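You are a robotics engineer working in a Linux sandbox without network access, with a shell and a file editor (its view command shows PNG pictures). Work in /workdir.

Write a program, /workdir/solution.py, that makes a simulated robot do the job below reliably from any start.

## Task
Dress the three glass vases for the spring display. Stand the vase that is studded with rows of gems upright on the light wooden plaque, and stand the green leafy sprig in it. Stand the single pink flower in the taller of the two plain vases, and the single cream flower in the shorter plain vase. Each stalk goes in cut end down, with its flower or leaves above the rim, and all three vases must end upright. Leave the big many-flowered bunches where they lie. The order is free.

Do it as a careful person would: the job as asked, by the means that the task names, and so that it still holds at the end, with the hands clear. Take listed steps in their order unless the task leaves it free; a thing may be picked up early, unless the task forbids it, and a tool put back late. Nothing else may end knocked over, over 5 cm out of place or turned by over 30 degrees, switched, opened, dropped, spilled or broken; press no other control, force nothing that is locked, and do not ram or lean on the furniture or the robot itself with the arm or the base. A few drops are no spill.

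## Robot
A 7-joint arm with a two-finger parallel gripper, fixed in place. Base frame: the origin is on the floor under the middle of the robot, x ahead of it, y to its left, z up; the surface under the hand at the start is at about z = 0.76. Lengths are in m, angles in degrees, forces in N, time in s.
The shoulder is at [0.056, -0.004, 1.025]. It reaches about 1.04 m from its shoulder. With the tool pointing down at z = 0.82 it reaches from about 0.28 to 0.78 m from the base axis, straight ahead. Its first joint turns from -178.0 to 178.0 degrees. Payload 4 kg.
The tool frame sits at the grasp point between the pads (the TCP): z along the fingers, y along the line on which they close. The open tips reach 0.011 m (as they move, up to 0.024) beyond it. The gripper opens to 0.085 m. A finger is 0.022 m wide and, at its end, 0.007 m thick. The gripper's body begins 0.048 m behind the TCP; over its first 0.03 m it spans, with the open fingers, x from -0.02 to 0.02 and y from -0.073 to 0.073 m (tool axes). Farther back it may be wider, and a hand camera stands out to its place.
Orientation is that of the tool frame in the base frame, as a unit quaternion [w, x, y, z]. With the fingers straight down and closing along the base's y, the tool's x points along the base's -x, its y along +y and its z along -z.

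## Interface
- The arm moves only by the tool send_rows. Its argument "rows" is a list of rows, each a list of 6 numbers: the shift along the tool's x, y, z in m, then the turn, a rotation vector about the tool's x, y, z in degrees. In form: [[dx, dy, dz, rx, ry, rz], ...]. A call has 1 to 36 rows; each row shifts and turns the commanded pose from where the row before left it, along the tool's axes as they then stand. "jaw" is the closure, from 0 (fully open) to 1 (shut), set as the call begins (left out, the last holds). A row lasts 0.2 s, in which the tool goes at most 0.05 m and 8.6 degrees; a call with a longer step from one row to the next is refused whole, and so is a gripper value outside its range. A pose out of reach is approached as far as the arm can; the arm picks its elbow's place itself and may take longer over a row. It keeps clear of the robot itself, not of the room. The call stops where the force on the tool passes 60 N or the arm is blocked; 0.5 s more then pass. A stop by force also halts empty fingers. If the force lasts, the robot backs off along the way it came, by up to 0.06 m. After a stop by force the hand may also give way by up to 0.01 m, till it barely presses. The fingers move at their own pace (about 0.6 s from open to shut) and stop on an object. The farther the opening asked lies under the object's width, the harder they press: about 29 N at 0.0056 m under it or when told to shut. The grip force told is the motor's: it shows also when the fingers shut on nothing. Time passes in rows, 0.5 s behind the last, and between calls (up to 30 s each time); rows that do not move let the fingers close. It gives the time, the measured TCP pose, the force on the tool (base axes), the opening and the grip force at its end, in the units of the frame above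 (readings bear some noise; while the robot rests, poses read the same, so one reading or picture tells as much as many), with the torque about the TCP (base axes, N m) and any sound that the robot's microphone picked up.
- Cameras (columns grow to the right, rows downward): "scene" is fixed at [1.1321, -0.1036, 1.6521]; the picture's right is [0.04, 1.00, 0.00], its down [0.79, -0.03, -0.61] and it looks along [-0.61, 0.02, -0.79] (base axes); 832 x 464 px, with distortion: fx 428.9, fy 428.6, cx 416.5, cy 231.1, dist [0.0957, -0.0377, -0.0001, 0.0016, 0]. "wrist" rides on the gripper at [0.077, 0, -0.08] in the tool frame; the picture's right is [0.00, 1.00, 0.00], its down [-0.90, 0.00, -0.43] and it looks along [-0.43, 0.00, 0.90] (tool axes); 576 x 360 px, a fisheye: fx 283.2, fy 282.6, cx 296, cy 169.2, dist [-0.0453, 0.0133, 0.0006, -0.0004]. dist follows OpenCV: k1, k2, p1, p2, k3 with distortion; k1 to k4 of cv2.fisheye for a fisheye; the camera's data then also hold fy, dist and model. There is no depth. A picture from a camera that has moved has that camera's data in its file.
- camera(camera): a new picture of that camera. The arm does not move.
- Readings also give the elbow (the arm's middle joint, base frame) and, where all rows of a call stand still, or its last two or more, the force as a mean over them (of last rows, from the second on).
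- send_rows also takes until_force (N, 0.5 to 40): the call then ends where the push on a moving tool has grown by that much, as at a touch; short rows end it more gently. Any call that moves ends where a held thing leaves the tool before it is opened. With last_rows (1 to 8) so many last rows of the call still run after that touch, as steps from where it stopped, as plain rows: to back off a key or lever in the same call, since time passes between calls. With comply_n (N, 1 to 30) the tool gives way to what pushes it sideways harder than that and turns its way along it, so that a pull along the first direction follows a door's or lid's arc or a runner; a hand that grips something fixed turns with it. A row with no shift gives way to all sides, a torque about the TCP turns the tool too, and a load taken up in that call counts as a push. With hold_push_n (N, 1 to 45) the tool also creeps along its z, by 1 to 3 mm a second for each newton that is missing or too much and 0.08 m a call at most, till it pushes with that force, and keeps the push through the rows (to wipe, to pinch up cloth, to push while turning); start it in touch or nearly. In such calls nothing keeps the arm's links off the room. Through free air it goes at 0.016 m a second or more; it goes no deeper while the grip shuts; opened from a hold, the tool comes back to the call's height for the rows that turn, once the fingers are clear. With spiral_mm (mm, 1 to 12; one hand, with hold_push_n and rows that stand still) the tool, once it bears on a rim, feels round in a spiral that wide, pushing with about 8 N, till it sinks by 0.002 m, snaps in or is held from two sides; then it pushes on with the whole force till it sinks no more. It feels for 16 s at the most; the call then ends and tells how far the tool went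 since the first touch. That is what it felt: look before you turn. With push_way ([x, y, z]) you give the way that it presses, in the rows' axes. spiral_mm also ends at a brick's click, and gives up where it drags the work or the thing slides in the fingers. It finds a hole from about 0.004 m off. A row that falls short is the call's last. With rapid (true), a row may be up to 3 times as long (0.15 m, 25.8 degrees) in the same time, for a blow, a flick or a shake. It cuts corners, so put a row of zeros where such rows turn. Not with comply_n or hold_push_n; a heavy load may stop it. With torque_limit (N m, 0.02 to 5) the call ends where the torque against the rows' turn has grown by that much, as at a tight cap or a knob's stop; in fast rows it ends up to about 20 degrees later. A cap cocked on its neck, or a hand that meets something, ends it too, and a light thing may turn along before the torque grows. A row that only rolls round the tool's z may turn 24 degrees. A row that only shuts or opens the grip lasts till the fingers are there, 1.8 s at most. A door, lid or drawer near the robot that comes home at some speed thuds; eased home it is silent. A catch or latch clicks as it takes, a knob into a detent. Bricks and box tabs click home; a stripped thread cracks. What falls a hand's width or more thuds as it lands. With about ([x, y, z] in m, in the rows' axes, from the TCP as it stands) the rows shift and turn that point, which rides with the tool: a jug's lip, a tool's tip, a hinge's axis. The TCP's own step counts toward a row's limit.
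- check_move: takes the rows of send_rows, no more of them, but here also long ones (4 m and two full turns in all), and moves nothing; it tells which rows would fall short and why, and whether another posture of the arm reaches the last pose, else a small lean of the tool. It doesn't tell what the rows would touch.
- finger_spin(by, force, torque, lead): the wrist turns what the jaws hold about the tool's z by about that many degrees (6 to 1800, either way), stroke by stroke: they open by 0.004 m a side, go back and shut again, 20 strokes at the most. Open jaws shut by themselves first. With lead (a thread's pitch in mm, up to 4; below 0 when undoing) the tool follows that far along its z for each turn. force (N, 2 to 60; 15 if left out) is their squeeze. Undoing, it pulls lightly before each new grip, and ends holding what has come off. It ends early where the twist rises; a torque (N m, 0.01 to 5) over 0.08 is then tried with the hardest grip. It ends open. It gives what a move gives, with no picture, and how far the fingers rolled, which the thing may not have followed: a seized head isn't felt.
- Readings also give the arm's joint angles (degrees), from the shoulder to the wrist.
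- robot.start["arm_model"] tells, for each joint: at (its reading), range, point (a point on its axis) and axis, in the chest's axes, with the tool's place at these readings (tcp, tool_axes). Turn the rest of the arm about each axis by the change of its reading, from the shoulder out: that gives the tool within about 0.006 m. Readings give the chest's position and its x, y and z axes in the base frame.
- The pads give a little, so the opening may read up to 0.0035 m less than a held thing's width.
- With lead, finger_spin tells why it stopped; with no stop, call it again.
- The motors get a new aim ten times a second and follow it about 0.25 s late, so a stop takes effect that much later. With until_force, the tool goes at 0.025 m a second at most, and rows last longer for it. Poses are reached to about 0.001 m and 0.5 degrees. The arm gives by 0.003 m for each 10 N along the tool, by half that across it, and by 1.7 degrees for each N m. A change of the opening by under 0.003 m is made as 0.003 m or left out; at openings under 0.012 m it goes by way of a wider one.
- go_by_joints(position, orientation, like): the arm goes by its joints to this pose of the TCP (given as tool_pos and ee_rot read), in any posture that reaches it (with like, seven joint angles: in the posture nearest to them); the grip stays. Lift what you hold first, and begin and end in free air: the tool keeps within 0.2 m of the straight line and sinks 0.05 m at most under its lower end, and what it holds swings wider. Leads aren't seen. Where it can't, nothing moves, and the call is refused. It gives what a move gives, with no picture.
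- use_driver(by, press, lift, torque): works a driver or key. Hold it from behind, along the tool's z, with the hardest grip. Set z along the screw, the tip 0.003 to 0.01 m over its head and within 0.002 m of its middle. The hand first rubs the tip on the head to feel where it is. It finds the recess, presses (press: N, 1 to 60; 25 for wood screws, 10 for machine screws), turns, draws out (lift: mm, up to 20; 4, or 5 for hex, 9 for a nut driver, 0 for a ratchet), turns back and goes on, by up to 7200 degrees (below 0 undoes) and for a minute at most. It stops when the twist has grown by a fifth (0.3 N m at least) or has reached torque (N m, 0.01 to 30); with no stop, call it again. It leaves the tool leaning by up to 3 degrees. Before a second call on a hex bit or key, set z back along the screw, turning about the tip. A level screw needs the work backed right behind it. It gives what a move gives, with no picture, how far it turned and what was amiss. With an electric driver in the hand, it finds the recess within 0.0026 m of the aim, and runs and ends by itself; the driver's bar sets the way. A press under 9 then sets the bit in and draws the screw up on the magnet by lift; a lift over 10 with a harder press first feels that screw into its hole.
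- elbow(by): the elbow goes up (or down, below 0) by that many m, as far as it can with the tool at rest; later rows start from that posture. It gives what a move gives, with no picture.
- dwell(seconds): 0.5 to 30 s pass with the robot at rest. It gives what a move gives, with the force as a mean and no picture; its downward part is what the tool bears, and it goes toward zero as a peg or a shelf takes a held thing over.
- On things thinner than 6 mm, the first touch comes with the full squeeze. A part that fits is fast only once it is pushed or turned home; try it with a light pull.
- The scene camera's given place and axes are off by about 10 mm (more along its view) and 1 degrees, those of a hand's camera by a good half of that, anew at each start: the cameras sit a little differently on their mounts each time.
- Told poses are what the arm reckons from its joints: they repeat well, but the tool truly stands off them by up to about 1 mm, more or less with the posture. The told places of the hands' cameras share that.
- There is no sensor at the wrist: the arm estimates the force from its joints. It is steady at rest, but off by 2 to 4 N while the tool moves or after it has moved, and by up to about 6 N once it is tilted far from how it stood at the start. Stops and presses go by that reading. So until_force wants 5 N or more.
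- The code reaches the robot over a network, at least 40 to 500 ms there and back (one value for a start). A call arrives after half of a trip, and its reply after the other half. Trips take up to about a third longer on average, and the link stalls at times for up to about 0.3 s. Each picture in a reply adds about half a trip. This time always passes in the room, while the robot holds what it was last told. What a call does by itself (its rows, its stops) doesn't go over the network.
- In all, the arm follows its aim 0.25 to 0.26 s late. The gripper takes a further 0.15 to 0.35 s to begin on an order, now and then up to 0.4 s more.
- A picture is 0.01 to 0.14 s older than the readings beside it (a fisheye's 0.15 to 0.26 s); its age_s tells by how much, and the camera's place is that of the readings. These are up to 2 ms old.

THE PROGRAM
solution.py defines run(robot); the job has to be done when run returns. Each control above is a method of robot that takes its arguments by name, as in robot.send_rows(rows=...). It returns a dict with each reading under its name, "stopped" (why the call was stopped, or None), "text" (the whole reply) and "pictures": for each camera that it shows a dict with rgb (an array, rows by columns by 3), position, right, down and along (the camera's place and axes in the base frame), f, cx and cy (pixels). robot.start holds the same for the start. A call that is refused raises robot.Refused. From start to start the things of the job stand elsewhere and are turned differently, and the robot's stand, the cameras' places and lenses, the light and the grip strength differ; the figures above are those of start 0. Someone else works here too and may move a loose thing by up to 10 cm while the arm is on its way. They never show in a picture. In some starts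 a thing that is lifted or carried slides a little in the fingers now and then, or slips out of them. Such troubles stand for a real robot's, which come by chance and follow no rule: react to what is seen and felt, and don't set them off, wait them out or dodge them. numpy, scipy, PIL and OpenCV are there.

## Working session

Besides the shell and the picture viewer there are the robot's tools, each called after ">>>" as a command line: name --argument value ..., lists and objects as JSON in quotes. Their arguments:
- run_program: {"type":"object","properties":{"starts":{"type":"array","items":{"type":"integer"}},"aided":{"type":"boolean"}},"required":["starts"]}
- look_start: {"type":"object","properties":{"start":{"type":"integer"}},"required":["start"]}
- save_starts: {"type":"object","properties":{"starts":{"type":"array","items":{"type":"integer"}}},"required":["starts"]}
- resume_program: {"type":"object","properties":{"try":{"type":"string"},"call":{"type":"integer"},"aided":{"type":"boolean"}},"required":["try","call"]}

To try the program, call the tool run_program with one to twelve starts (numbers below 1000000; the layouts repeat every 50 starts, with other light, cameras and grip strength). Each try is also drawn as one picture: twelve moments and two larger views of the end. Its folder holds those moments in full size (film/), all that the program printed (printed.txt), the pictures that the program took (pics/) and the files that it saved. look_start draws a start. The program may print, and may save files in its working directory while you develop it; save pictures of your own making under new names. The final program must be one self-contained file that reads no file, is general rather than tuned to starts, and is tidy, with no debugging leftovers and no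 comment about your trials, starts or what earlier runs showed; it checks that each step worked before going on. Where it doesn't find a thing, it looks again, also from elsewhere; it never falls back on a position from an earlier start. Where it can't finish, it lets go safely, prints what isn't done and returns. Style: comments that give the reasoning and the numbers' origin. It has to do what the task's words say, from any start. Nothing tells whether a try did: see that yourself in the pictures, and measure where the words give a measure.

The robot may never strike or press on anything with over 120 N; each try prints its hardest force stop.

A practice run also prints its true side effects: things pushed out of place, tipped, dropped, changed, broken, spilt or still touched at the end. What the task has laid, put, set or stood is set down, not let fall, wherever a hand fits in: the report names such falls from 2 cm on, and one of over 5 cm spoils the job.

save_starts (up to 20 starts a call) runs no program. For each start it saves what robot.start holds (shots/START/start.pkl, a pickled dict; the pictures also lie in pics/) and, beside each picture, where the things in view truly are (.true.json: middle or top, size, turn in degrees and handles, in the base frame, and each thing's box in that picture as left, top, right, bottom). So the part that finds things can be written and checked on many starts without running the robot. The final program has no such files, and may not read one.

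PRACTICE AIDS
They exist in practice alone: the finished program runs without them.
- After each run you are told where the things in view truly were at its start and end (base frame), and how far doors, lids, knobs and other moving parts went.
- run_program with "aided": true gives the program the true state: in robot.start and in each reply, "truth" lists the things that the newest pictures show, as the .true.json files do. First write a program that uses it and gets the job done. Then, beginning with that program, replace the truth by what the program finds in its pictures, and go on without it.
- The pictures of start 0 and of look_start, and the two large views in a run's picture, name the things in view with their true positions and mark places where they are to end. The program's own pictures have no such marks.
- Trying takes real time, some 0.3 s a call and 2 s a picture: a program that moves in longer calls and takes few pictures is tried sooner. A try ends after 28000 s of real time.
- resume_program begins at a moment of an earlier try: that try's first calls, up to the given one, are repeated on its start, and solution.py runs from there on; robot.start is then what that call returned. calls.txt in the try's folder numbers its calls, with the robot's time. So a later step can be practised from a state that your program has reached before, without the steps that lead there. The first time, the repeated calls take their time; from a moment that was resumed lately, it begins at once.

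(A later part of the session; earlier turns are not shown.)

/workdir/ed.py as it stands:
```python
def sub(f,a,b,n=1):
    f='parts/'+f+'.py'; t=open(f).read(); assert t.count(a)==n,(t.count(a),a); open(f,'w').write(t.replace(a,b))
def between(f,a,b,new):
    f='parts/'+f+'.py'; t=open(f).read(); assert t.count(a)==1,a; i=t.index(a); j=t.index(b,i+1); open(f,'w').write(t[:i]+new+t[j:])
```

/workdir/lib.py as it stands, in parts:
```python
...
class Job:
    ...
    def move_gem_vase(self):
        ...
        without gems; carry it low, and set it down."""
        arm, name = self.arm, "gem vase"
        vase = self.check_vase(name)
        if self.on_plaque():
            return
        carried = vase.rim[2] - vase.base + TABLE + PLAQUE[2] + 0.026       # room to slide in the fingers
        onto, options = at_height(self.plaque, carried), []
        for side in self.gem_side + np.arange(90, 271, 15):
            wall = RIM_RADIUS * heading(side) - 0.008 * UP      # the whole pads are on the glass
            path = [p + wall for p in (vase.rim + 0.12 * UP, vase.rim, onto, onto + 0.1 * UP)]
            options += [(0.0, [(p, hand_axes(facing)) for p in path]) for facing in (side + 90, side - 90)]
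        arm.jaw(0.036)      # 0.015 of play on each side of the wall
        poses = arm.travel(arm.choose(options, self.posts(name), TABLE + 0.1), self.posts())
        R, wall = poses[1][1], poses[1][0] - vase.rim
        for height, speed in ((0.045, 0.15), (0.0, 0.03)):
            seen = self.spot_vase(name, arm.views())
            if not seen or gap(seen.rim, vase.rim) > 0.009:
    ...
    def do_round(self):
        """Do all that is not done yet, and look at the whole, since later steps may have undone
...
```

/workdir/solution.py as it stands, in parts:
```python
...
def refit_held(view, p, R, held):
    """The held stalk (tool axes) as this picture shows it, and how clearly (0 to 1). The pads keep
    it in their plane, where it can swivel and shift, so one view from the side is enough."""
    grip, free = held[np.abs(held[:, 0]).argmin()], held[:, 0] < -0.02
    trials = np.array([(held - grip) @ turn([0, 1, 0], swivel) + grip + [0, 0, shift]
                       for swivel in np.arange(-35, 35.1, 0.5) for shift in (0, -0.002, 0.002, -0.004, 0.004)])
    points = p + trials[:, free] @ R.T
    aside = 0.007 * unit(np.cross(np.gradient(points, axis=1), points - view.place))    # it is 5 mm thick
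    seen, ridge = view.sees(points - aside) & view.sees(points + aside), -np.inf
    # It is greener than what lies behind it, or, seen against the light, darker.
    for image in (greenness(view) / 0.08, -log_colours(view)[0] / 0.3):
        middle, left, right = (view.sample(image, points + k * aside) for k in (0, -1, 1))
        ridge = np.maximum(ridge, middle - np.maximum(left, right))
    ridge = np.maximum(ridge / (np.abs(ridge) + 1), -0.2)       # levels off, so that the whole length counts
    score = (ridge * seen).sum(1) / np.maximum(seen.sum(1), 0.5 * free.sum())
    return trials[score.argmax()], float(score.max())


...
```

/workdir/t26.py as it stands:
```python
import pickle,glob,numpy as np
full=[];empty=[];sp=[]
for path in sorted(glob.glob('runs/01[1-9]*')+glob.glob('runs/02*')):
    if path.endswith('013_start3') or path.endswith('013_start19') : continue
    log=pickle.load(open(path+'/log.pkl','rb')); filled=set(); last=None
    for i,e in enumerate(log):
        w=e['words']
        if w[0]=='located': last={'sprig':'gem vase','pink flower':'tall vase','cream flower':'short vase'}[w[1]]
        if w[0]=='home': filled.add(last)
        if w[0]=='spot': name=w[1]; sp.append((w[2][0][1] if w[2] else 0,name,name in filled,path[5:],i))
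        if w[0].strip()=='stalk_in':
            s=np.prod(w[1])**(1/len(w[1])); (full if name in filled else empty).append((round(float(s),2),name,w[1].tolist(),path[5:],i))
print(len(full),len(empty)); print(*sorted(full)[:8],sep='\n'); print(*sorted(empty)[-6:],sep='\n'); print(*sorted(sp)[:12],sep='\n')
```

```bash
        inward = bearing((self.vases["tall vase"].rim + self.vases["short vase"].rim) / 2 - arm.p)
        options = []
        for far, swing in itertools.product((0.2, 0.13, 0.06), (0, -20, 20)):
            end = at_height(arm.p + far * heading(inward + swing), CLUTTER + 0.1)
            options.append(((0.2 - far) * 20 + abs(swing) / 40, [(p, arm.R) for p in np.linspace(arm.p, end, 4)]))
        poses = arm.from_here(arm.choose(options, self.posts(), TABLE, 0.04))
        if poses:
            arm.glide(*poses[-1])
        self.rise(CLUTTER + 0.1)
        note("carried", np.round(arm.p, 2))

    def lay_stem_down(self):
        """Lay the held stem where it lay at first, a place that is free and within reach."""
        arm, kind, held = self.arm, self.arm.holding, self.held
        bed, chord = self.beds[kind].stalk, unit(held[-1] - held[0])
        way, at = unit(bed[-1] - bed[0]), min(np.abs(held[:, 0]).argmin(), len(bed) - 1)
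        across = unit(np.cross(way, UP))
        flat = Rotation.align_vectors([way, across], [chord, [0, np.sign(chord[0]), 0]])[0].as_matrix()
        options = []
        for swing, tilt, roll in itertools.product((0, -20, 20, -45, 45), range(-16, 17, 8), range(-30, 31, 15)):
            R = turn(UP, swing) @ turn(across, tilt) @ turn(way, roll) @ flat
            p = bed[at] - R @ held[at]
            p = off_table(p + max(TABLE + 0.004 - (p + held @ R.T)[:, 2].min(), 0) * UP, R)
            options.append((abs(swing) / 15 + abs(tilt) / 4 + abs(roll) / 10, way_down(p, R)))
        self.rise()
        slim = arm.load * [1, 1, 1, 0.3]        # it is meant to touch the table
        _, near, there = arm.travel(arm.choose(options, self.posts(), TABLE - 0.02, load=slim), self.posts())
        arm.glide(*near, 0.1)
        arm.line(*there, 0.02, until_force=7)
        note("laid", np.round(arm.p - there[0], 3), views=arm.views())
        arm.release(0.04)
        self.stems[kind] = self.beds[kind]
        arm.glide(*near)

    # -- standing it in its vase

    def ways_in(self, name):
        """Options for standing the held stem in a vase. Their poses: shown to the scene camera,
        cut end over the mouth, dipped into it, righted, at home, and the hand drawn back.
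        A push of 1.5 N at the rim tips a vase, less than the arm can feel, so the stalk has to go
        down the middle of the mouth without touching."""
        vase, held = self.vases[name], self.held
        tip, chord = held[0], unit(held[np.abs(held[:, 0]).argmin()] - held[0])
        if tip[0] > 0:          # the hand's camera would be underneath
            return []
        own = np.column_stack([chord, unit(np.cross(UP, chord)), np.cross(chord, unit(np.cross(UP, chord)))])
        options = []
        for facing, (foot, rest) in itertools.product(range(0, 360, 15), ((0.008, 0.014), (0.017, 0.025))):
            # It is set leaning away from the hand, so that it settles on the rim out of the fingers:
            # `foot` before the vase's axis at the floor, `rest` beyond it at the rim.
            ahead = heading(facing)
            stands = unit((vase.rim[2] - vase.floor) * UP + (foot + rest) * ahead)
            side = unit(np.cross(ahead, stands))
            R = np.column_stack([stands, side, np.cross(stands, side)]) @ own.T
            home = at_height(vase.rim, vase.floor) - foot * ahead - R @ tip
            short = stop_short(vase, home, R)
            if short > 0.012:       # it would be dropped rather than set down
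                continue
            home = home + short * UP
            # Its head must not come to hang over another vase, or against another head.
            room = min(gap(vase.rim + HEAD_OUT * ahead, post) for post in self.posts(name))
            for roll, nearer in itertools.product((0, -20, 20, -38, 38), (0.0, 0.15)):
                # Rolled aside, the stalk shows to a camera overhead; else nearer the middle of its picture.
                tilted = turn(ahead, roll) @ R
                over = vase.rim + 0.04 * UP - tilted @ tip
                shown = over + nearer * (unit(self.centre - at_height(vase.rim, 0)) + 0.2 * UP)
                sideways = abs(unit(shown + tilted @ tip - self.scene.place) @ tilted[:, 1])
                if sideways < 0.35:     # a swivel between the pads would hardly show
                    continue
                cost = (max(0.17 - room, 0) * 60 + short * 150 + foot * 20 + abs(roll) / 80 + nearer * 20
                        + max(0.6 - sideways, 0) * 5)
                for p, axes in self.dead_ends:
                    cost += max(4 - 30 * np.linalg.norm(shown - p) - 3 * np.linalg.norm(tilted - axes), 0)
                options.append((cost, [(shown, tilted), (over, tilted), (over - 0.055 * UP, tilted),
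                                       (vase.rim - 0.03 * UP - R @ tip, R), (home, R),
                                       (home - 0.09 * ahead + 0.02 * UP, R)]))
        return options

    def show_stem(self, name):
        """Bring the held stem to where the scene camera sees its stalk; returns the poses from there on."""
        arm, head = self.arm, self.arm.load[-1:]        # the stalk itself is meant to come near the vase

        def shows(choice):
            (p, R), balls = choice[0][0], body_balls(arm.kin, choice[1], head)
            return in_sight(self.scene, p + self.held[:80:4] @ R.T, balls[0][0], balls[1]).mean() > 0.75

        choices = arm.choose(self.ways_in(name), self.posts(name), CLUTTER, load=head)
        choices = list(itertools.islice(filter(shows, choices), 8))
        if not choices:
            self.lay_stem_down()
            raise Setback(f"there is no way into the {name} with this grip")
        return arm.travel(choices, self.posts())

    def swivel(self, view, poses):
        """Measure the held stalk anew. Returns how far its cut end has moved (None if it can't be
        made out), and the hand poses that now put the stalk where the given ones were meant to."""
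        old = self.held
        new, score = refit_held(view, self.arm.p, self.arm.R, old)
        note("swivel", round(score, 2), np.round(new[0] - old[0], 3), np.round(self.arm.q), views=[view], held=old)
        if score < 0.3:         # a stalk scores about 0.7
            return None, poses
        self.hold(new)
        undo = Rotation.align_vectors(*([[0, 1, 0], unit(held[-1] - held[0])] for held in (old, new)))[0].as_matrix()
        return float(np.linalg.norm(new[0] - old[0])), [(p + R @ (old[0] - undo @ new[0]), R @ undo) for p, R in poses]

    def vase_moved(self, name, view):
        """Whether the rim has faded from its place in the scene camera's picture. One that has stayed
        keeps three quarters of its score or more; the table's pattern gives about half at most."""
        vase = self.vases[name]
        rim = fit_rim([vase.picture, view], vase.rim, 0).rim
        (was, saw), (now, sees) = (np.ravel(rim_support(picture, rim[None])) for picture in (vase.picture, view))
        note("rim", np.round(rim - vase.rim, 3), round(now / sees / (was / saw), 2) if min(saw, sees) > 0.6 else 9, round(was, 2), round(saw, 2), round(sees, 2))
        faded = min(saw, sees) > 0.6 and now / sees < 0.65 * was / saw
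        vase.alarms += int(faded)
        return faded and vase.alarms <= 2       # after that it is taken for a trick of the light

    def aim_stem(self, name):
        """Show the held stem till its stalk and the vase are both where they are thought to be;
        returns the poses from over the mouth on."""
        arm = self.arm
        for _ in range(6):
            poses = self.show_stem(name)
            shown, view = poses[0], arm.view("scene")
            moved, poses = self.swivel(view, poses[1:])
            if self.vase_moved(name, view):
                self.lay_stem_down()        # only an empty hand gets near enough to find it again
                raise Setback(f"the {name} is no longer where it was")
            if moved is None:
                self.dead_ends.append(shown)
            elif moved < 0.007:             # small enough that the poses' checks still hold
                return shown, poses
        self.lay_stem_down()
        raise Setback(f"the stem could not be aimed at the {name}")

    def stand_stem(self, kind):
        """Lower the stem into its vase till the cut end touches the floor, and let it lean on the rim."""
        arm, name = self.arm, HOME_OF[kind]
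        if arm.holding != kind:
            if self.check_vase(name).filled:
                return
            self.pick_stem(kind)
        shown, (over, dipped, *onward) = self.aim_stem(name)
        vase = self.vases[name]
        arm.glide(*over, 0.08)
        self.way_out = [over]
        arm.glide(*dipped, 0.025, until_force=7)
        view = arm.view("scene")        # a last look, while the cut end is only 0.015 deep
        moved, (righted, (home, R), (away, _)) = self.swivel(view, onward)
        if self.vase_moved(name, view):
            raise Setback(f"the {name} is no longer where it was")
        if (moved or 0) > 0.028:        # it may have missed the mouth
            raise Setback(f"the {kind} slid in the fingers at the vase's mouth")
        short, path = stop_short(vase, home, R), [(arm.p, arm.R), righted, (home, R), (away, R)]
        choices = arm.choose([(0.0, path)], self.posts(name), CLUTTER - 0.02, 0.0, arm.load[-1:])
        if short > 0.008 or not arm.from_here(choices):
            self.dead_ends.append(shown)
            raise Setback(f"the hand can't follow the {kind} down from this side")
        self.way_out = [righted, dipped, over]
        arm.glide(*righted, 0.06)
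        arm.glide(home + 0.02 * UP, R, 0.025, until_force=8)
        arm.line(home + (short - 0.003) * UP, R, 0.007, until_force=6)      # to the touch, or to within 3 mm
        note("home", 0, np.round(arm.p - home, 4), short, views=arm.views())
        arm.release(0.05)
        vase.leaning = bearing(home - away)
        arm.glide(away, R, 0.06)
        self.way_out = []
        arm.line(away - 0.05 * heading(vase.leaning) + 0.16 * UP, R)
        if not self.check_vase(name).filled:
            raise Setback(f"the {kind} does not stand in the {name}")

    # -- the whole

    def get_clear(self):
        """After a setback, take the hand up into free air without upsetting anything."""
        arm = self.arm
        if arm.holding == "gem vase":
            self.set_vase_down()
        elif arm.holding:
            while self.way_out:         # a sideways push of the stalk would tip the vase
                arm.line(*self.way_out[0], 0.05)
                del self.way_out[0]
        else:
            arm.jaw(max(arm.width, 0.03))
            if self.way_out:            # out from under the head
                self.way_out = []
                arm.line(arm.p - 0.08 * arm.R[:, 2] * [1, 1, 0] + 0.01 * UP, speed=0.06)
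        self.rise()

    def let_go(self):
        """Put down whatever is held, and get the hand clear."""
        self.get_clear()
        if self.arm.holding:
            self.lay_stem_down()
            self.get_clear()

    def attempt(self, step, *arguments, tries=8):
        """Run a step till it works, getting clear before each new try; returns whether it did."""
        for n in range(tries):
            try:
                if n:
                    self.get_clear()
                step(*arguments)
                return True
            except (Setback, self.arm.robot.Refused) as why:
                note("SETBACK", why, views=[self.arm.view("scene")])
                print(f"Setback: {why}.")
        return False

    def loose_stems(self):
        """The stems that do not stand in their vases. The farthest vase comes first, so that
        the arm need not reach over a standing flower."""
        return sorted((kind for kind, name in HOME_OF.items() if not self.vases[name].filled),
                      key=lambda kind: -np.hypot(*self.vases[HOME_OF[kind]].rim[:2]))

    def do_round(self):
        """Do all that is not done yet, and look at the whole, since later steps may have undone
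        earlier ones. Returns what is still amiss."""
        if not self.on_plaque() and not self.attempt(self.move_gem_vase):
            self.attempt(self.let_go, tries=3)
        for kind in self.loose_stems():
            if not self.attempt(self.stand_stem, kind):
                self.attempt(self.let_go, tries=3)
        amiss = [f"the {name} is not to be seen upright" for name in HOME_OF.values()
                 if not self.attempt(self.check_vase, name, tries=2)]
        if not self.on_plaque():
            amiss.append("the gem vase is not on the plaque")
        return amiss + [f"the {kind} does not stand in the {HOME_OF[kind]}" for kind in self.loose_stems()]

    def run(self):
        """The whole job, with a second round if the first leaves something amiss."""
        if self.attempt(self.find_things, tries=3):
            amiss = self.do_round() and self.do_round()
        else:
            amiss = ["the things were not all found, so nothing was touched"]
        self.attempt(self.let_go, tries=2)
        print(f"Not done: {'; '.join(amiss)}." if amiss else "Done: all three vases are dressed.")


def run(robot):
    Job(robot).run()
E
python3 - <<'E'
from ed import *
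sub('30_vases','''        return self.base + VASE_FLOOR
''','''        return self.base + VASE_FLOOR

    @property
    def filled(self):
        return self.leaning is not None
''')
sub('60_job',"            if vase.leaning is not None:        # a head","            if vase.filled:         # a head")
sub('60_job',"        returns the poses from over the mouth on.","        returns the pose that it was shown in, and those from over the mouth on.")
E
cat > build.sh <<'E'
#!/bin/bash
# joins the parts; $1 = "final" or a tail with a development run()
cd /workdir; python3 - "$@" <<'P'
import glob,sys,re
t='\n\n'.join(open(f).read().rstrip()+'\n' for f in sorted(glob.glob('parts/*.py')))
open('lib.py','w').write(t)
if len(sys.argv)>1:
    if sys.argv[1]=='final':
        t=re.sub(r'\n\ndef note\(.*\n','',t); t=re.sub(r'(?m)^ *note\(.*\n','',t)
    else: t+='\n\n'+open(sys.argv[1]).read()
    open('solution.py','w').write(t)
P
E
./build.sh final; grep -n "note" solution.py; awk 'length>120{print FILENAME": "FNR": "length}' solution.py; python3 -m pyflakes solution.py 2>&1 | head; python3 -c "import solution"; wc solution.py; ./build.sh dev_tail.py
```

```text
15:Lengths are in m, angles in degrees, forces in N; places are in the base frame unless noted.
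python3.13: No module named pyflakes
 1457 10314 78320 solution.py
```

```bash
cd /workdir && python3 - <<'E'
from ed import *
sub('60_job',"# the whole pads are on the glass","# most of each pad is on the glass")
sub('60_job','''            amiss = self.do_round() and self.do_round()
''','''            amiss = self.do_round()
            if amiss:
                amiss = self.do_round()
''')
E
./build.sh dev_tail.py
```

```text
(no output)
```

>>> run_program --starts '[36,37,38,39,51,55,58,74]' --aided true

```text
start 36: the program ran to its end; ended at 522 s after 298 calls; force stops 0; side effects: none; picture: runs/016_start36/film.png
truly, at the start (base frame, m): jewelled vase middle [0.526, 0.223, 0.852], turned -94.0 degrees; wooden plaque middle [0.378, 0.118, 0.767], turned 144.0 degrees; magnolia stem middle [0.205, 0.548, 0.781], turned 134.0 degrees; short vase top [0.494, 0.646, 0.777], turned -62.0 degrees; magnolia stem middle [0.677, 0.108, 0.787], turned -118.0 degrees; tall vase top [0.59, 0.49, 0.777], turned 48.0 degrees; green sprig middle [0.58, -0.085, 0.781], turned -45.0 degrees; tripod leg middle [0.551, 0.327, 0.786], turned to -0.0 degrees (shut 0.0, open 62.0); table tripod middle [0.622, 0.318, 0.827], turned 53.0 degrees; tripod leg middle [0.65, 0.251, 0.786], turned to -0.0 degrees (shut 0.0, open 62.0); tall vase middle [0.59, 0.49, 0.873], turned 48.0 degrees; tripod leg middle [0.666, 0.375, 0.786], turned to -0.0 degrees (shut 0.0, open 62.0)
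truly, at the end (base frame, m): jewelled vase middle [0.38, 0.119, 0.866], turned -94.0 degrees; wooden plaque middle [0.378, 0.118, 0.767], turned 144.0 degrees; magnolia stem middle [0.505, 0.672, 0.929], turned 111.0 degrees; short vase top [0.494, 0.646, 0.777], turned -62.0 degrees; magnolia stem middle [0.597, 0.503, 0.934], turned -135.0 degrees; tall vase top [0.59, 0.49, 0.777], turned 48.0 degrees; green sprig middle [0.404, 0.147, 0.947], turned -83.0 degrees
truly, parts that move: tripod leg turns from 0 (shut) to 62 (open) degrees: -0 at the start, -0 to -0 on the way, -0 at the end; tripod leg turns from 0 (shut) to 62 (open) degrees: -0 at the start, -0 to -0 on the way, -0 at the end; tripod leg turns from 0 (shut) to 62 (open) degrees: -0 at the start, -0 to -0 on the way, -0 at the end; tripod leg turns from 0 (shut) to 62 (open) degrees: -0 at the start, -0 to -0 on the way, -0 at the end; loaded glue stick slides from 0 (shut) to 95 (open) mm: 0 at the start, 0 to 0 on the way, 0 at the end; glue gun trigger turns from 0 (shut) to 20 (open) degrees: -0 at the start, -0 to -0 on the way, -0 at the end
Setback: the sprig is no longer where it was.
Done: all three vases are dressed.

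start 37: the program ran to its end; ended at 497 s after 267 calls; force stops 0; side effects: none; picture: runs/016_start37/film.png
truly, at the start (base frame, m): jewelled vase middle [0.349, 0.371, 0.852], turned -23.0 degrees; wooden plaque middle [0.511, 0.219, 0.767], turned -4.0 degrees; magnolia stem middle [0.205, 0.548, 0.781], turned 133.0 degrees; short vase top [0.684, 0.52, 0.777], turned 141.0 degrees; magnolia stem middle [0.678, 0.108, 0.787], turned -118.0 degrees; tall vase top [0.485, 0.505, 0.777], turned -3.0 degrees; green sprig middle [0.58, -0.085, 0.781], turned -45.0 degrees; gem vase top [0.35, 0.368, 0.776], turned -23.0 degrees; tripod leg middle [0.65, 0.251, 0.786], turned to -0.0 degrees (shut 0.0, open 62.0); table tripod middle [0.622, 0.317, 0.827], turned 53.0 degrees; tripod leg middle [0.551, 0.327, 0.786], turned to -0.0 degrees (shut 0.0, open 62.0)
truly, at the end (base frame, m): jewelled vase middle [0.512, 0.224, 0.866], turned -24.0 degrees; wooden plaque middle [0.511, 0.219, 0.767], turned -4.0 degrees; magnolia stem middle [0.686, 0.548, 0.929], turned 141.0 degrees; short vase top [0.684, 0.52, 0.777], turned 141.0 degrees; magnolia stem middle [0.478, 0.517, 0.934], turned -58.0 degrees; green sprig middle [0.492, 0.263, 0.942], turned -92.0 degrees; table tripod middle [0.622, 0.317, 0.827], turned 53.0 degrees; tripod leg middle [0.65, 0.251, 0.786], turned to -0.0 degrees (shut 0.0, open 62.0); tripod leg middle [0.551, 0.327, 0.786], turned to -0.0 degrees (shut 0.0, open 62.0)
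truly, parts that move: tripod leg turns from 0 (shut) to 62 (open) degrees: -0 at the start, -0 to -0 on the way, -0 at the end; tripod leg turns from 0 (shut) to 62 (open) degrees: -0 at the start, -0 to -0 on the way, -0 at the end; tripod leg turns from 0 (shut) to 62 (open) degrees: -0 at the start, -0 to -0 on the way, -0 at the end; loaded glue stick slides from 0 (shut) to 95 (open) mm: 0 at the start, 0 to 0 on the way, 0 at the end; tripod leg turns from 0 (shut) to 62 (open) degrees: -0 at the start, -0 to -0 on the way, -0 at the end; outlet switch turns from -12 (shut) to 12 (open) degrees: 12 at the start, 12 to 12 on the way, 12 at the end; wire stand turns from 0 (shut) to 100 (open) degrees: -0 at the start, -0 to -0 on the way, -0 at the end
Done: all three vases are dressed.

start 38: the program ran to its end; ended at 490 s after 261 calls; force stops 0; side effects: none; picture: runs/016_start38/film.png
truly, at the start (base frame, m): jewelled vase middle [0.387, 0.364, 0.852], turned 171.0 degrees; wooden plaque middle [0.517, 0.23, 0.767], turned 147.0 degrees; magnolia stem middle [0.205, 0.548, 0.781], turned 133.0 degrees; short vase top [0.5, 0.718, 0.777], turned 87.0 degrees; magnolia stem middle [0.677, 0.108, 0.787], turned -118.0 degrees; tall vase top [0.698, 0.514, 0.777], turned -32.0 degrees; green sprig middle [0.726, -0.208, 0.781], turned -53.0 degrees; tripod leg middle [0.551, 0.327, 0.786], turned to -0.0 degrees (shut 0.0, open 62.0); table tripod middle [0.622, 0.318, 0.827], turned 53.0 degrees
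truly, at the end (base frame, m): jewelled vase middle [0.516, 0.229, 0.866], turned 171.0 degrees; wooden plaque middle [0.517, 0.23, 0.767], turned 147.0 degrees; magnolia stem middle [0.511, 0.744, 0.929], turned 109.0 degrees; magnolia stem middle [0.697, 0.529, 0.934], turned -104.0 degrees; tall vase top [0.698, 0.514, 0.777], turned -32.0 degrees; green sprig middle [0.533, 0.278, 0.94], turned -98.0 degrees; table tripod middle [0.622, 0.318, 0.827], turned 53.0 degrees; tripod leg middle [0.65, 0.251, 0.786], turned to -0.0 degrees (shut 0.0, open 62.0); tripod leg middle [0.551, 0.327, 0.786], turned to -0.0 degrees (shut 0.0, open 62.0)
truly, parts that move: tripod leg turns from 0 (shut) to 62 (open) degrees: -0 at the start, -0 to -0 on the way, -0 at the end; tripod leg turns from 0 (shut) to 62 (open) degrees: -0 at the start, -0 to -0 on the way, -0 at the end; tripod leg turns from 0 (shut) to 62 (open) degrees: -0 at the start, -0 to -0 on the way, -0 at the end; loaded glue stick slides from 0 (shut) to 95 (open) mm: 0 at the start, 0 to 0 on the way, 0 at the end; tripod leg turns from 0 (shut) to 62 (open) degrees: -0 at the start, -0 to -0 on the way, -0 at the end; wire stand turns from 0 (shut) to 100 (open) degrees: -0 at the start, -0 to -0 on the way, -0 at the end; tripod leg turns from 0 (shut) to 62 (open) degrees: -0 at the start, -0 to -0 on the way, -0 at the end
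Done: all three vases are dressed.

start 39: the program ran to its end; ended at 639 s after 346 calls; force stops 0; side effects: none; picture: runs/016_start39/film.png
truly, at the start (base frame, m): jewelled vase middle [0.441, 0.037, 0.852], turned -48.0 degrees; wooden plaque middle [0.484, -0.224, 0.767], turned -46.0 degrees; magnolia stem middle [0.483, 0.193, 0.781], turned 88.0 degrees; short vase top [0.812, 0.137, 0.777], turned -174.0 degrees; magnolia stem middle [0.505, -0.453, 0.787], turned -163.0 degrees; green sprig middle [0.3, -0.52, 0.781], turned -90.0 degrees; tripod leg middle [0.571, -0.209, 0.786], turned to -0.0 degrees (shut 0.0, open 62.0); table tripod middle [0.614, -0.266, 0.827], turned 8.0 degrees; tall vase middle [0.72, -0.143, 0.873], turned 128.0 degrees; tripod leg middle [0.587, -0.332, 0.786], turned to -0.0 degrees (shut 0.0, open 62.0); tripod leg middle [0.686, -0.256, 0.786], turned to -0.0 degrees (shut 0.0, open 62.0)
truly, at the end (base frame, m): jewelled vase middle [0.485, -0.224, 0.866], turned -50.0 degrees; wooden plaque middle [0.484, -0.224, 0.767], turned -46.0 degrees; magnolia stem middle [0.84, 0.137, 0.929], turned 51.0 degrees; magnolia stem middle [0.728, -0.131, 0.934], turned -131.0 degrees; green sprig middle [0.53, -0.21, 0.941], turned -131.0 degrees; table tripod middle [0.614, -0.266, 0.827], turned 8.0 degrees; tripod leg middle [0.587, -0.332, 0.786], turned to -0.0 degrees (shut 0.0, open 62.0); tripod leg middle [0.571, -0.209, 0.786], turned to -0.0 degrees (shut 0.0, open 62.0)
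truly, parts that move: tripod leg turns from 0 (shut) to 62 (open) degrees: -0 at the start, -0 to -0 on the way, -0 at the end; tripod leg turns from 0 (shut) to 62 (open) degrees: -0 at the start, -0 to -0 on the way, -0 at the end; tripod leg turns from 0 (shut) to 62 (open) degrees: -0 at the start, -0 to -0 on the way, -0 at the end; tripod leg turns from 0 (shut) to 62 (open) degrees: -0 at the start, -0 to -0 on the way, -0 at the end; loaded glue stick slides from 0 (shut) to 95 (open) mm: 0 at the start, 0 to 0 on the way, 0 at the end; wire stand turns from 0 (shut) to 100 (open) degrees: -0 at the start, -0 to -0 on the way, -0 at the end; outlet switch turns from -12 (shut) to 12 (open) degrees: 12 at the start, 12 to 12 on the way, 12 at the end
Setback: there is no way into the gem vase with this grip.
Setback: the sprig slipped out of the fingers.
Done: all three vases are dressed.

start 51: the program ran to its end; ended at 489 s after 276 calls; force stops 0; side effects: none; picture: runs/016_start51/film.png
truly, at the start (base frame, m): jewelled vase middle [0.47, 0.02, 0.852], turned -105.0 degrees; wooden plaque middle [0.312, -0.18, 0.767], turned 56.0 degrees; magnolia stem middle [0.483, 0.193, 0.781], turned 88.0 degrees; magnolia stem middle [0.505, -0.453, 0.787], turned -163.0 degrees; tall vase top [0.833, -0.202, 0.777], turned -32.0 degrees; green sprig middle [0.3, -0.52, 0.781], turned -90.0 degrees; polishing cloth middle [0.628, 0.333, 0.761], its own corners [[0.521, 0.43, 0.761], [0.529, 0.232, 0.761], [0.728, 0.24, 0.761], [0.72, 0.437, 0.761]], 100% lying open
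truly, at the end (base frame, m): jewelled vase middle [0.318, -0.176, 0.866], turned -105.0 degrees; wooden plaque middle [0.312, -0.18, 0.767], turned 56.0 degrees; magnolia stem middle [0.927, -0.065, 0.929], turned 35.0 degrees; short vase top [0.898, -0.062, 0.777], turned 78.0 degrees; magnolia stem middle [0.847, -0.207, 0.934], turned 149.0 degrees; tall vase top [0.833, -0.202, 0.777], turned -32.0 degrees; green sprig middle [0.344, -0.136, 0.939], turned -137.0 degrees
truly, parts that move: tripod leg turns from 0 (shut) to 62 (open) degrees: -0 at the start, -0 to -0 on the way, -0 at the end; tripod leg turns from 0 (shut) to 62 (open) degrees: -0 at the start, -0 to -0 on the way, -0 at the end; tripod leg turns from 0 (shut) to 62 (open) degrees: -0 at the start, -0 to -0 on the way, -0 at the end; loaded glue stick slides from 0 (shut) to 95 (open) mm: 0 at the start, 0 to 0 on the way, 0 at the end; tripod leg turns from 0 (shut) to 62 (open) degrees: -0 at the start, -0 to -0 on the way, -0 at the end; glue gun trigger turns from 0 (shut) to 20 (open) degrees: -0 at the start, -0 to -0 on the way, -0 at the end; wire stand turns from 0 (shut) to 100 (open) degrees: -0 at the start, -0 to -0 on the way, -0 at the end; outlet switch turns from -12 (shut) to 12 (open) degrees: 12 at the start, 12 to 12 on the way, 12 at the end
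Done: all three vases are dressed.

start 55: the program ran to its end; ended at 539 s after 288 calls; force stops 0; side effects: none; picture: runs/016_start55/film.png
truly, at the start (base frame, m): jewelled vase middle [0.357, 0.005, 0.852], turned -121.0 degrees; wooden plaque middle [0.404, -0.2, 0.767], turned 48.0 degrees; magnolia stem middle [0.433, 0.243, 0.781], turned 88.0 degrees; short vase top [0.918, -0.039, 0.777], turned -173.0 degrees; magnolia stem middle [0.455, -0.403, 0.787], turned -163.0 degrees; tall vase top [0.744, 0.056, 0.777], turned -128.0 degrees; green sprig middle [0.25, -0.47, 0.781], turned -90.0 degrees; gem vase top [0.354, 0.004, 0.776], turned -121.0 degrees; tripod leg middle [0.521, -0.159, 0.786], turned to -0.0 degrees (shut 0.0, open 62.0); table tripod middle [0.564, -0.216, 0.827], turned 8.0 degrees; tripod leg middle [0.636, -0.206, 0.786], turned to -0.0 degrees (shut 0.0, open 62.0); tripod leg middle [0.537, -0.282, 0.786], turned to -0.0 degrees (shut 0.0, open 62.0); tall vase middle [0.744, 0.056, 0.873], turned -128.0 degrees
truly, at the end (base frame, m): jewelled vase middle [0.404, -0.201, 0.866], turned -122.0 degrees; wooden plaque middle [0.404, -0.2, 0.767], turned 48.0 degrees; magnolia stem middle [0.944, -0.027, 0.929], turned 64.0 degrees; short vase top [0.918, -0.039, 0.777], turned -173.0 degrees; magnolia stem middle [0.754, 0.067, 0.934], turned -150.0 degrees; tall vase top [0.744, 0.056, 0.777], turned -128.0 degrees; green sprig middle [0.411, -0.162, 0.945], turned -143.0 degrees; table tripod middle [0.564, -0.216, 0.827], turned 8.0 degrees; tripod leg middle [0.537, -0.282, 0.786], turned to -0.0 degrees (shut 0.0, open 62.0); tripod leg middle [0.521, -0.159, 0.786], turned to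 -0.0 degrees (shut 0.0, open 62.0)
truly, parts that move: tripod leg turns from 0 (shut) to 62 (open) degrees: -0 at the start, -0 to -0 on the way, -0 at the end; tripod leg turns from 0 (shut) to 62 (open) degrees: -0 at the start, -0 to -0 on the way, -0 at the end; tripod leg turns from 0 (shut) to 62 (open) degrees: -0 at the start, -0 to -0 on the way, -0 at the end; tripod leg turns from 0 (shut) to 62 (open) degrees: -0 at the start, -0 to -0 on the way, -0 at the end; loaded glue stick slides from 0 (shut) to 95 (open) mm: 0 at the start, 0 to 0 on the way, 0 at the end; glue gun trigger turns from 0 (shut) to 20 (open) degrees: -0 at the start, -0 to -0 on the way, -0 at the end; outlet switch turns from -12 (shut) to 12 (open) degrees: 12 at the start, 12 to 12 on the way, 12 at the end; wire stand turns from 0 (shut) to 100 (open) degrees: -0 at the start, -0 to -0 on the way, -0 at the end
Done: all three vases are dressed.

start 58: the program ran to its end; ended at 630 s after 294 calls; force stops 0; side effects: none; picture: runs/016_start58/film.png
truly, at the start (base frame, m): jewelled vase middle [0.26, 0.332, 0.852], turned 45.0 degrees; wooden plaque middle [0.505, 0.2, 0.767], turned -118.0 degrees; magnolia stem middle [0.24, 0.513, 0.781], turned 133.0 degrees; magnolia stem middle [0.713, 0.073, 0.787], turned -118.0 degrees; tall vase top [0.788, 0.43, 0.777], turned 111.0 degrees; green sprig middle [0.798, -0.2, 0.781], turned -55.0 degrees; gem vase top [0.263, 0.332, 0.776], turned 45.0 degrees; medium vase middle [0.482, 0.521, 0.856], turned -134.0 degrees; tripod leg middle [0.586, 0.292, 0.786], turned to -0.0 degrees (shut 0.0, open 62.0); table tripod middle [0.658, 0.282, 0.827], turned 53.0 degrees
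truly, at the end (base frame, m): jewelled vase middle [0.503, 0.197, 0.866], turned 46.0 degrees; wooden plaque middle [0.505, 0.2, 0.767], turned -118.0 degrees; magnolia stem middle [0.482, 0.548, 0.928], turned 144.0 degrees; short vase top [0.482, 0.521, 0.777], turned -134.0 degrees; magnolia stem middle [0.793, 0.443, 0.934], turned -115.0 degrees; tall vase top [0.788, 0.43, 0.777], turned 111.0 degrees; green sprig middle [0.506, 0.236, 0.946], turned -132.0 degrees; table tripod middle [0.658, 0.282, 0.827], turned 53.0 degrees; tripod leg middle [0.685, 0.216, 0.786], turned to -0.0 degrees (shut 0.0, open 62.0); tripod leg middle [0.586, 0.292, 0.786], turned to -0.0 degrees (shut 0.0, open 62.0)
truly, parts that move: tripod leg turns from 0 (shut) to 62 (open) degrees: -0 at the start, -0 to -0 on the way, -0 at the end; loaded glue stick slides from 0 (shut) to 95 (open) mm: 0 at the start, 0 to 0 on the way, 0 at the end; tripod leg turns from 0 (shut) to 62 (open) degrees: -0 at the start, -0 to -0 on the way, -0 at the end; tripod leg turns from 0 (shut) to 62 (open) degrees: -0 at the start, -0 to -0 on the way, -0 at the end; tripod leg turns from 0 (shut) to 62 (open) degrees: -0 at the start, -0 to -0 on the way, -0 at the end; glue gun trigger turns from 0 (shut) to 20 (open) degrees: -0 at the start, -0 to -0 on the way, -0 at the end
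Setback: the sprig slipped out of the fingers.
Done: all three vases are dressed.

start 74: the program ran to its end; ended at 492 s after 269 calls; force stops 0; side effects: none; picture: runs/016_start74/film.png
truly, at the start (base frame, m): jewelled vase middle [0.351, -0.048, 0.852], turned 134.0 degrees; wooden plaque middle [0.31, -0.241, 0.767], turned -175.0 degrees; magnolia stem middle [0.619, -0.064, 0.781], turned 43.0 degrees; magnolia stem middle [0.179, -0.536, 0.787], turned 152.0 degrees; tall vase top [0.538, -0.459, 0.777], turned 7.0 degrees; green sprig middle [-0.014, -0.438, 0.781], turned -135.0 degrees; tripod leg middle [0.322, -0.508, 0.786], turned to -0.0 degrees (shut 0.0, open 62.0); table tripod middle [0.388, -0.481, 0.827], turned -37.0 degrees; tripod leg middle [0.397, -0.41, 0.786], turned to -0.0 degrees (shut 0.0, open 62.0)
truly, at the end (base frame, m): jewelled vase middle [0.314, -0.244, 0.866], turned 133.0 degrees; wooden plaque middle [0.31, -0.241, 0.767], turned -175.0 degrees; magnolia stem middle [0.723, -0.542, 0.929], turned 51.0 degrees; magnolia stem middle [0.549, -0.449, 0.934], turned -150.0 degrees; tall vase top [0.538, -0.459, 0.777], turned 7.0 degrees; green sprig middle [0.361, -0.222, 0.939], turned -159.0 degrees; table tripod middle [0.388, -0.481, 0.827], turned -37.0 degrees; tripod leg middle [0.397, -0.41, 0.786], turned to -0.0 degrees (shut 0.0, open 62.0); tripod leg middle [0.322, -0.508, 0.786], turned to -0.0 degrees (shut 0.0, open 62.0)
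truly, parts that move: tripod leg turns from 0 (shut) to 62 (open) degrees: -0 at the start, -0 to -0 on the way, -0 at the end; tripod leg turns from 0 (shut) to 62 (open) degrees: -0 at the start, -0 to -0 on the way, -0 at the end; tripod leg turns from 0 (shut) to 62 (open) degrees: -0 at the start, -0 to -0 on the way, -0 at the end; tripod leg turns from 0 (shut) to 62 (open) degrees: -0 at the start, -0 to -0 on the way, -0 at the end; loaded glue stick slides from 0 (shut) to 95 (open) mm: 0 at the start, 0 to 0 on the way, 0 at the end; wire stand turns from 0 (shut) to 100 (open) degrees: -0 at the start, -0 to -0 on the way, -0 at the end; outlet switch turns from -12 (shut) to 12 (open) degrees: 12 at the start, 12 to 12 on the way, 12 at the end; glue gun trigger turns from 0 (shut) to 20 (open) degrees: -0 at the start, -0 to -0 on the way, -0 at the end
Done: all three vases are dressed.
```

```bash
cd /workdir && sed -i "s/; *print('    ',open(path+'\/printed.*//; /printed.txt/d" sumr.py && python3 sumr.py 016 | cut -c1-200; grep -A12 "located sprig" runs/016_start39/notes.txt | head -24 | cut -c1-210;  python3 t26.py | head -8
```

```text
016_start36 gem [0.008, -0.003, 0.182] swivel min 0.74 moves [] rim min 0.8 home [(0, 0), (0, 0), (0, 2)] refused 1
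     48 [207 375s] SETBACK the sprig is no longer where it was
     MOVED 47    shows sprig [0.007 0.061 0.   ]
016_start37 gem [0.01, 0.009, 0.246] swivel min 0.75 moves [-23] rim min 0.91 home [(0, 4), (0, 1), (0, 1)] refused 0
016_start38 gem [-0.004, 0.002, 0.173] swivel min 0.7 moves [] rim min 0.8 home [(0, 1), (0, 0), (0, 3)] refused 0
016_start39 gem [0.004, -0.003, 0.275] swivel min 0.64 moves [-29, -10, -84] rim min 0.8 home [(0, 0), (0, 0), (0, 0)] refused 0
     57 [233 445s] SETBACK there is no way into the gem vase with this grip   
     65 [262 491s] SETBACK the sprig slipped out of the fingers   
016_start51 gem [0.001, -0.007, 0.129] swivel min 0.67 moves [] rim min 0.88 home [(0, 3), (0, 2), (0, 0)] refused 0
016_start55 gem [0.006, 0.003, 0.031, 0.206] swivel min 0.62 moves [] rim min 0.85 home [(0, 1), (0, 0), (0, 0)] refused 0
016_start58 gem [0.006, 0.009, 0.285] swivel min 0.7 moves [-35, -19] rim min 0.81 home [(0, 2), (0, 0), (0, -3)] refused 0
     call 213 send_rows stopped: stopped in row 4: the held thing left the tool; the commanded pose is now the measured one []
     53 [214 463s] SETBACK the sprig slipped out of the fingers   
016_start74 gem [-0.005, -0.001, 0.33] swivel min 0.65 moves [] rim min 0.69 home [(0, 0), (0, -1), (0, 1)] refused 0
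49 [209 403s] located sprig [([[0.264, -0.688, 0.762], [0.282, -0.477, 0.77]], 0.212, 0.25, -0.3)]
50 [211 410s]    shows 87 1.0
51 [213 412s]    shows 27 1.0
52 [217 416s] gripped 0.0056 0 [-73.  49. -12.  85.  12.  48. 146.] [-0.0003 -0.0007  0.0166] [ 1.    0.   -0.05]
53 [220 422s] carried [ 0.34 -0.38  0.98] INHAND [-0.021  0.022  0.013]   TRUTH {'sprig': ([0.357,-0.399,0.966],-88.0,41)}
54 [224 430s] swivel 0.77 [ 0.018  0.    -0.084] [-85.  38. -42.  82. -54.  72.  89.] INHAND [-0.021  0.022  0.012]   TRUTH {'sprig': ([0.557,-0.278,1.146],-163.0,70)}
55 [224 430s] rim [-0.002 -0.001  0.   ] 1.07 0.65 1.0 1.0
56 [230 441s] laid [ 0.001 -0.     0.001] INHAND [-0.017  0.018 -0.001]   TRUTH {'sprig': ([0.298,-0.52,0.782],-92.0,1)}
57 [233 445s] SETBACK there is no way into the gem vase with this grip   TRUTH {'sprig': ([0.298,-0.52,0.781],-92.0,0)}
58 [244 464s] plaque [ 0.482 -0.224  0.774] 0.69
59 [244 464s] spot gem vase [([-0.001, 0.001, 0.0], 0.56)]
60 [244 464s]    stalk_in [0.02 0.08] 296.0
61 [251 474s] located sprig [([[0.258, -0.687, 0.763], [0.282, -0.477, 0.77]], 0.212, 0.25, -0.3)]
62 [254 482s]    shows 87 1.0
63 [256 484s]    shows 28 1.0
64 [260 489s] gripped 0.0056 0 [-71.  48.  -8.  85.   8.  48. 147.] [-0.0007  0.0002  0.0163] [ 1.    0.   -0.05]   TRUTH {'sprig': ([0.297,-0.52,0.781],-92.0,0)}
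65 [262 491s] SETBACK the sprig slipped out of the fingers   TRUTH {'sprig': ([0.3,-0.532,0.782],-88.0,1)}
66 [273 510s] plaque [ 0.482 -0.224  0.774] 0.68   TRUTH {'sprig': ([0.3,-0.532,0.781],-88.0,0)}
67 [273 510s] spot gem vase [([0.0, -0.001, 0.0], 0.57)]
68 [273 510s]    stalk_in [0.01 0.05] 304.0
69 [279 519s] located sprig [([[0.269, -0.701, 0.763], [0.281, -0.489, 0.77]], 0.212, 0.25, -0.3)]
70 [282 526s]    shows 87 1.0
71 [284 528s]    shows 27 1.0
72 [288 533s] gripped 0.006 0 [-74.  50. -14.  81.  14.  50. 147.] [ 0.     -0.0001  0.017 ] [ 1.    0.   -0.05]   TRUTH {'sprig': ([0.299,-0.532,0.781],-89.0,0)}
222 230
(0.43, 'gem vase', [0.3, 0.62], '013_start26', 59)
(0.45, 'gem vase', [0.21, 0.97], '012_start15', 62)
(0.45, 'gem vase', [0.31, 0.64], '013_start26', 62)
(0.45, 'gem vase', [0.98, 0.21], '015_start3', 89)
(0.45, 'gem vase', [1.0, 0.2], '015_start3', 93)
(0.46, 'gem vase', [0.24, 0.9], '015_start31', 70)
(0.46, 'gem vase', [0.31, 0.69], '012_start17', 64)
```

```bash
cd /workdir && python3 - <<'E'
from ed import *
sub('34_stems',"np.arange(-35, 35.1, 0.5)","np.arange(-50, 50.1, 0.5)")
E
./build.sh final; cp solution.py solution_final_v1.py; ./build.sh dev_tail.py
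```

```text
(no output)
```

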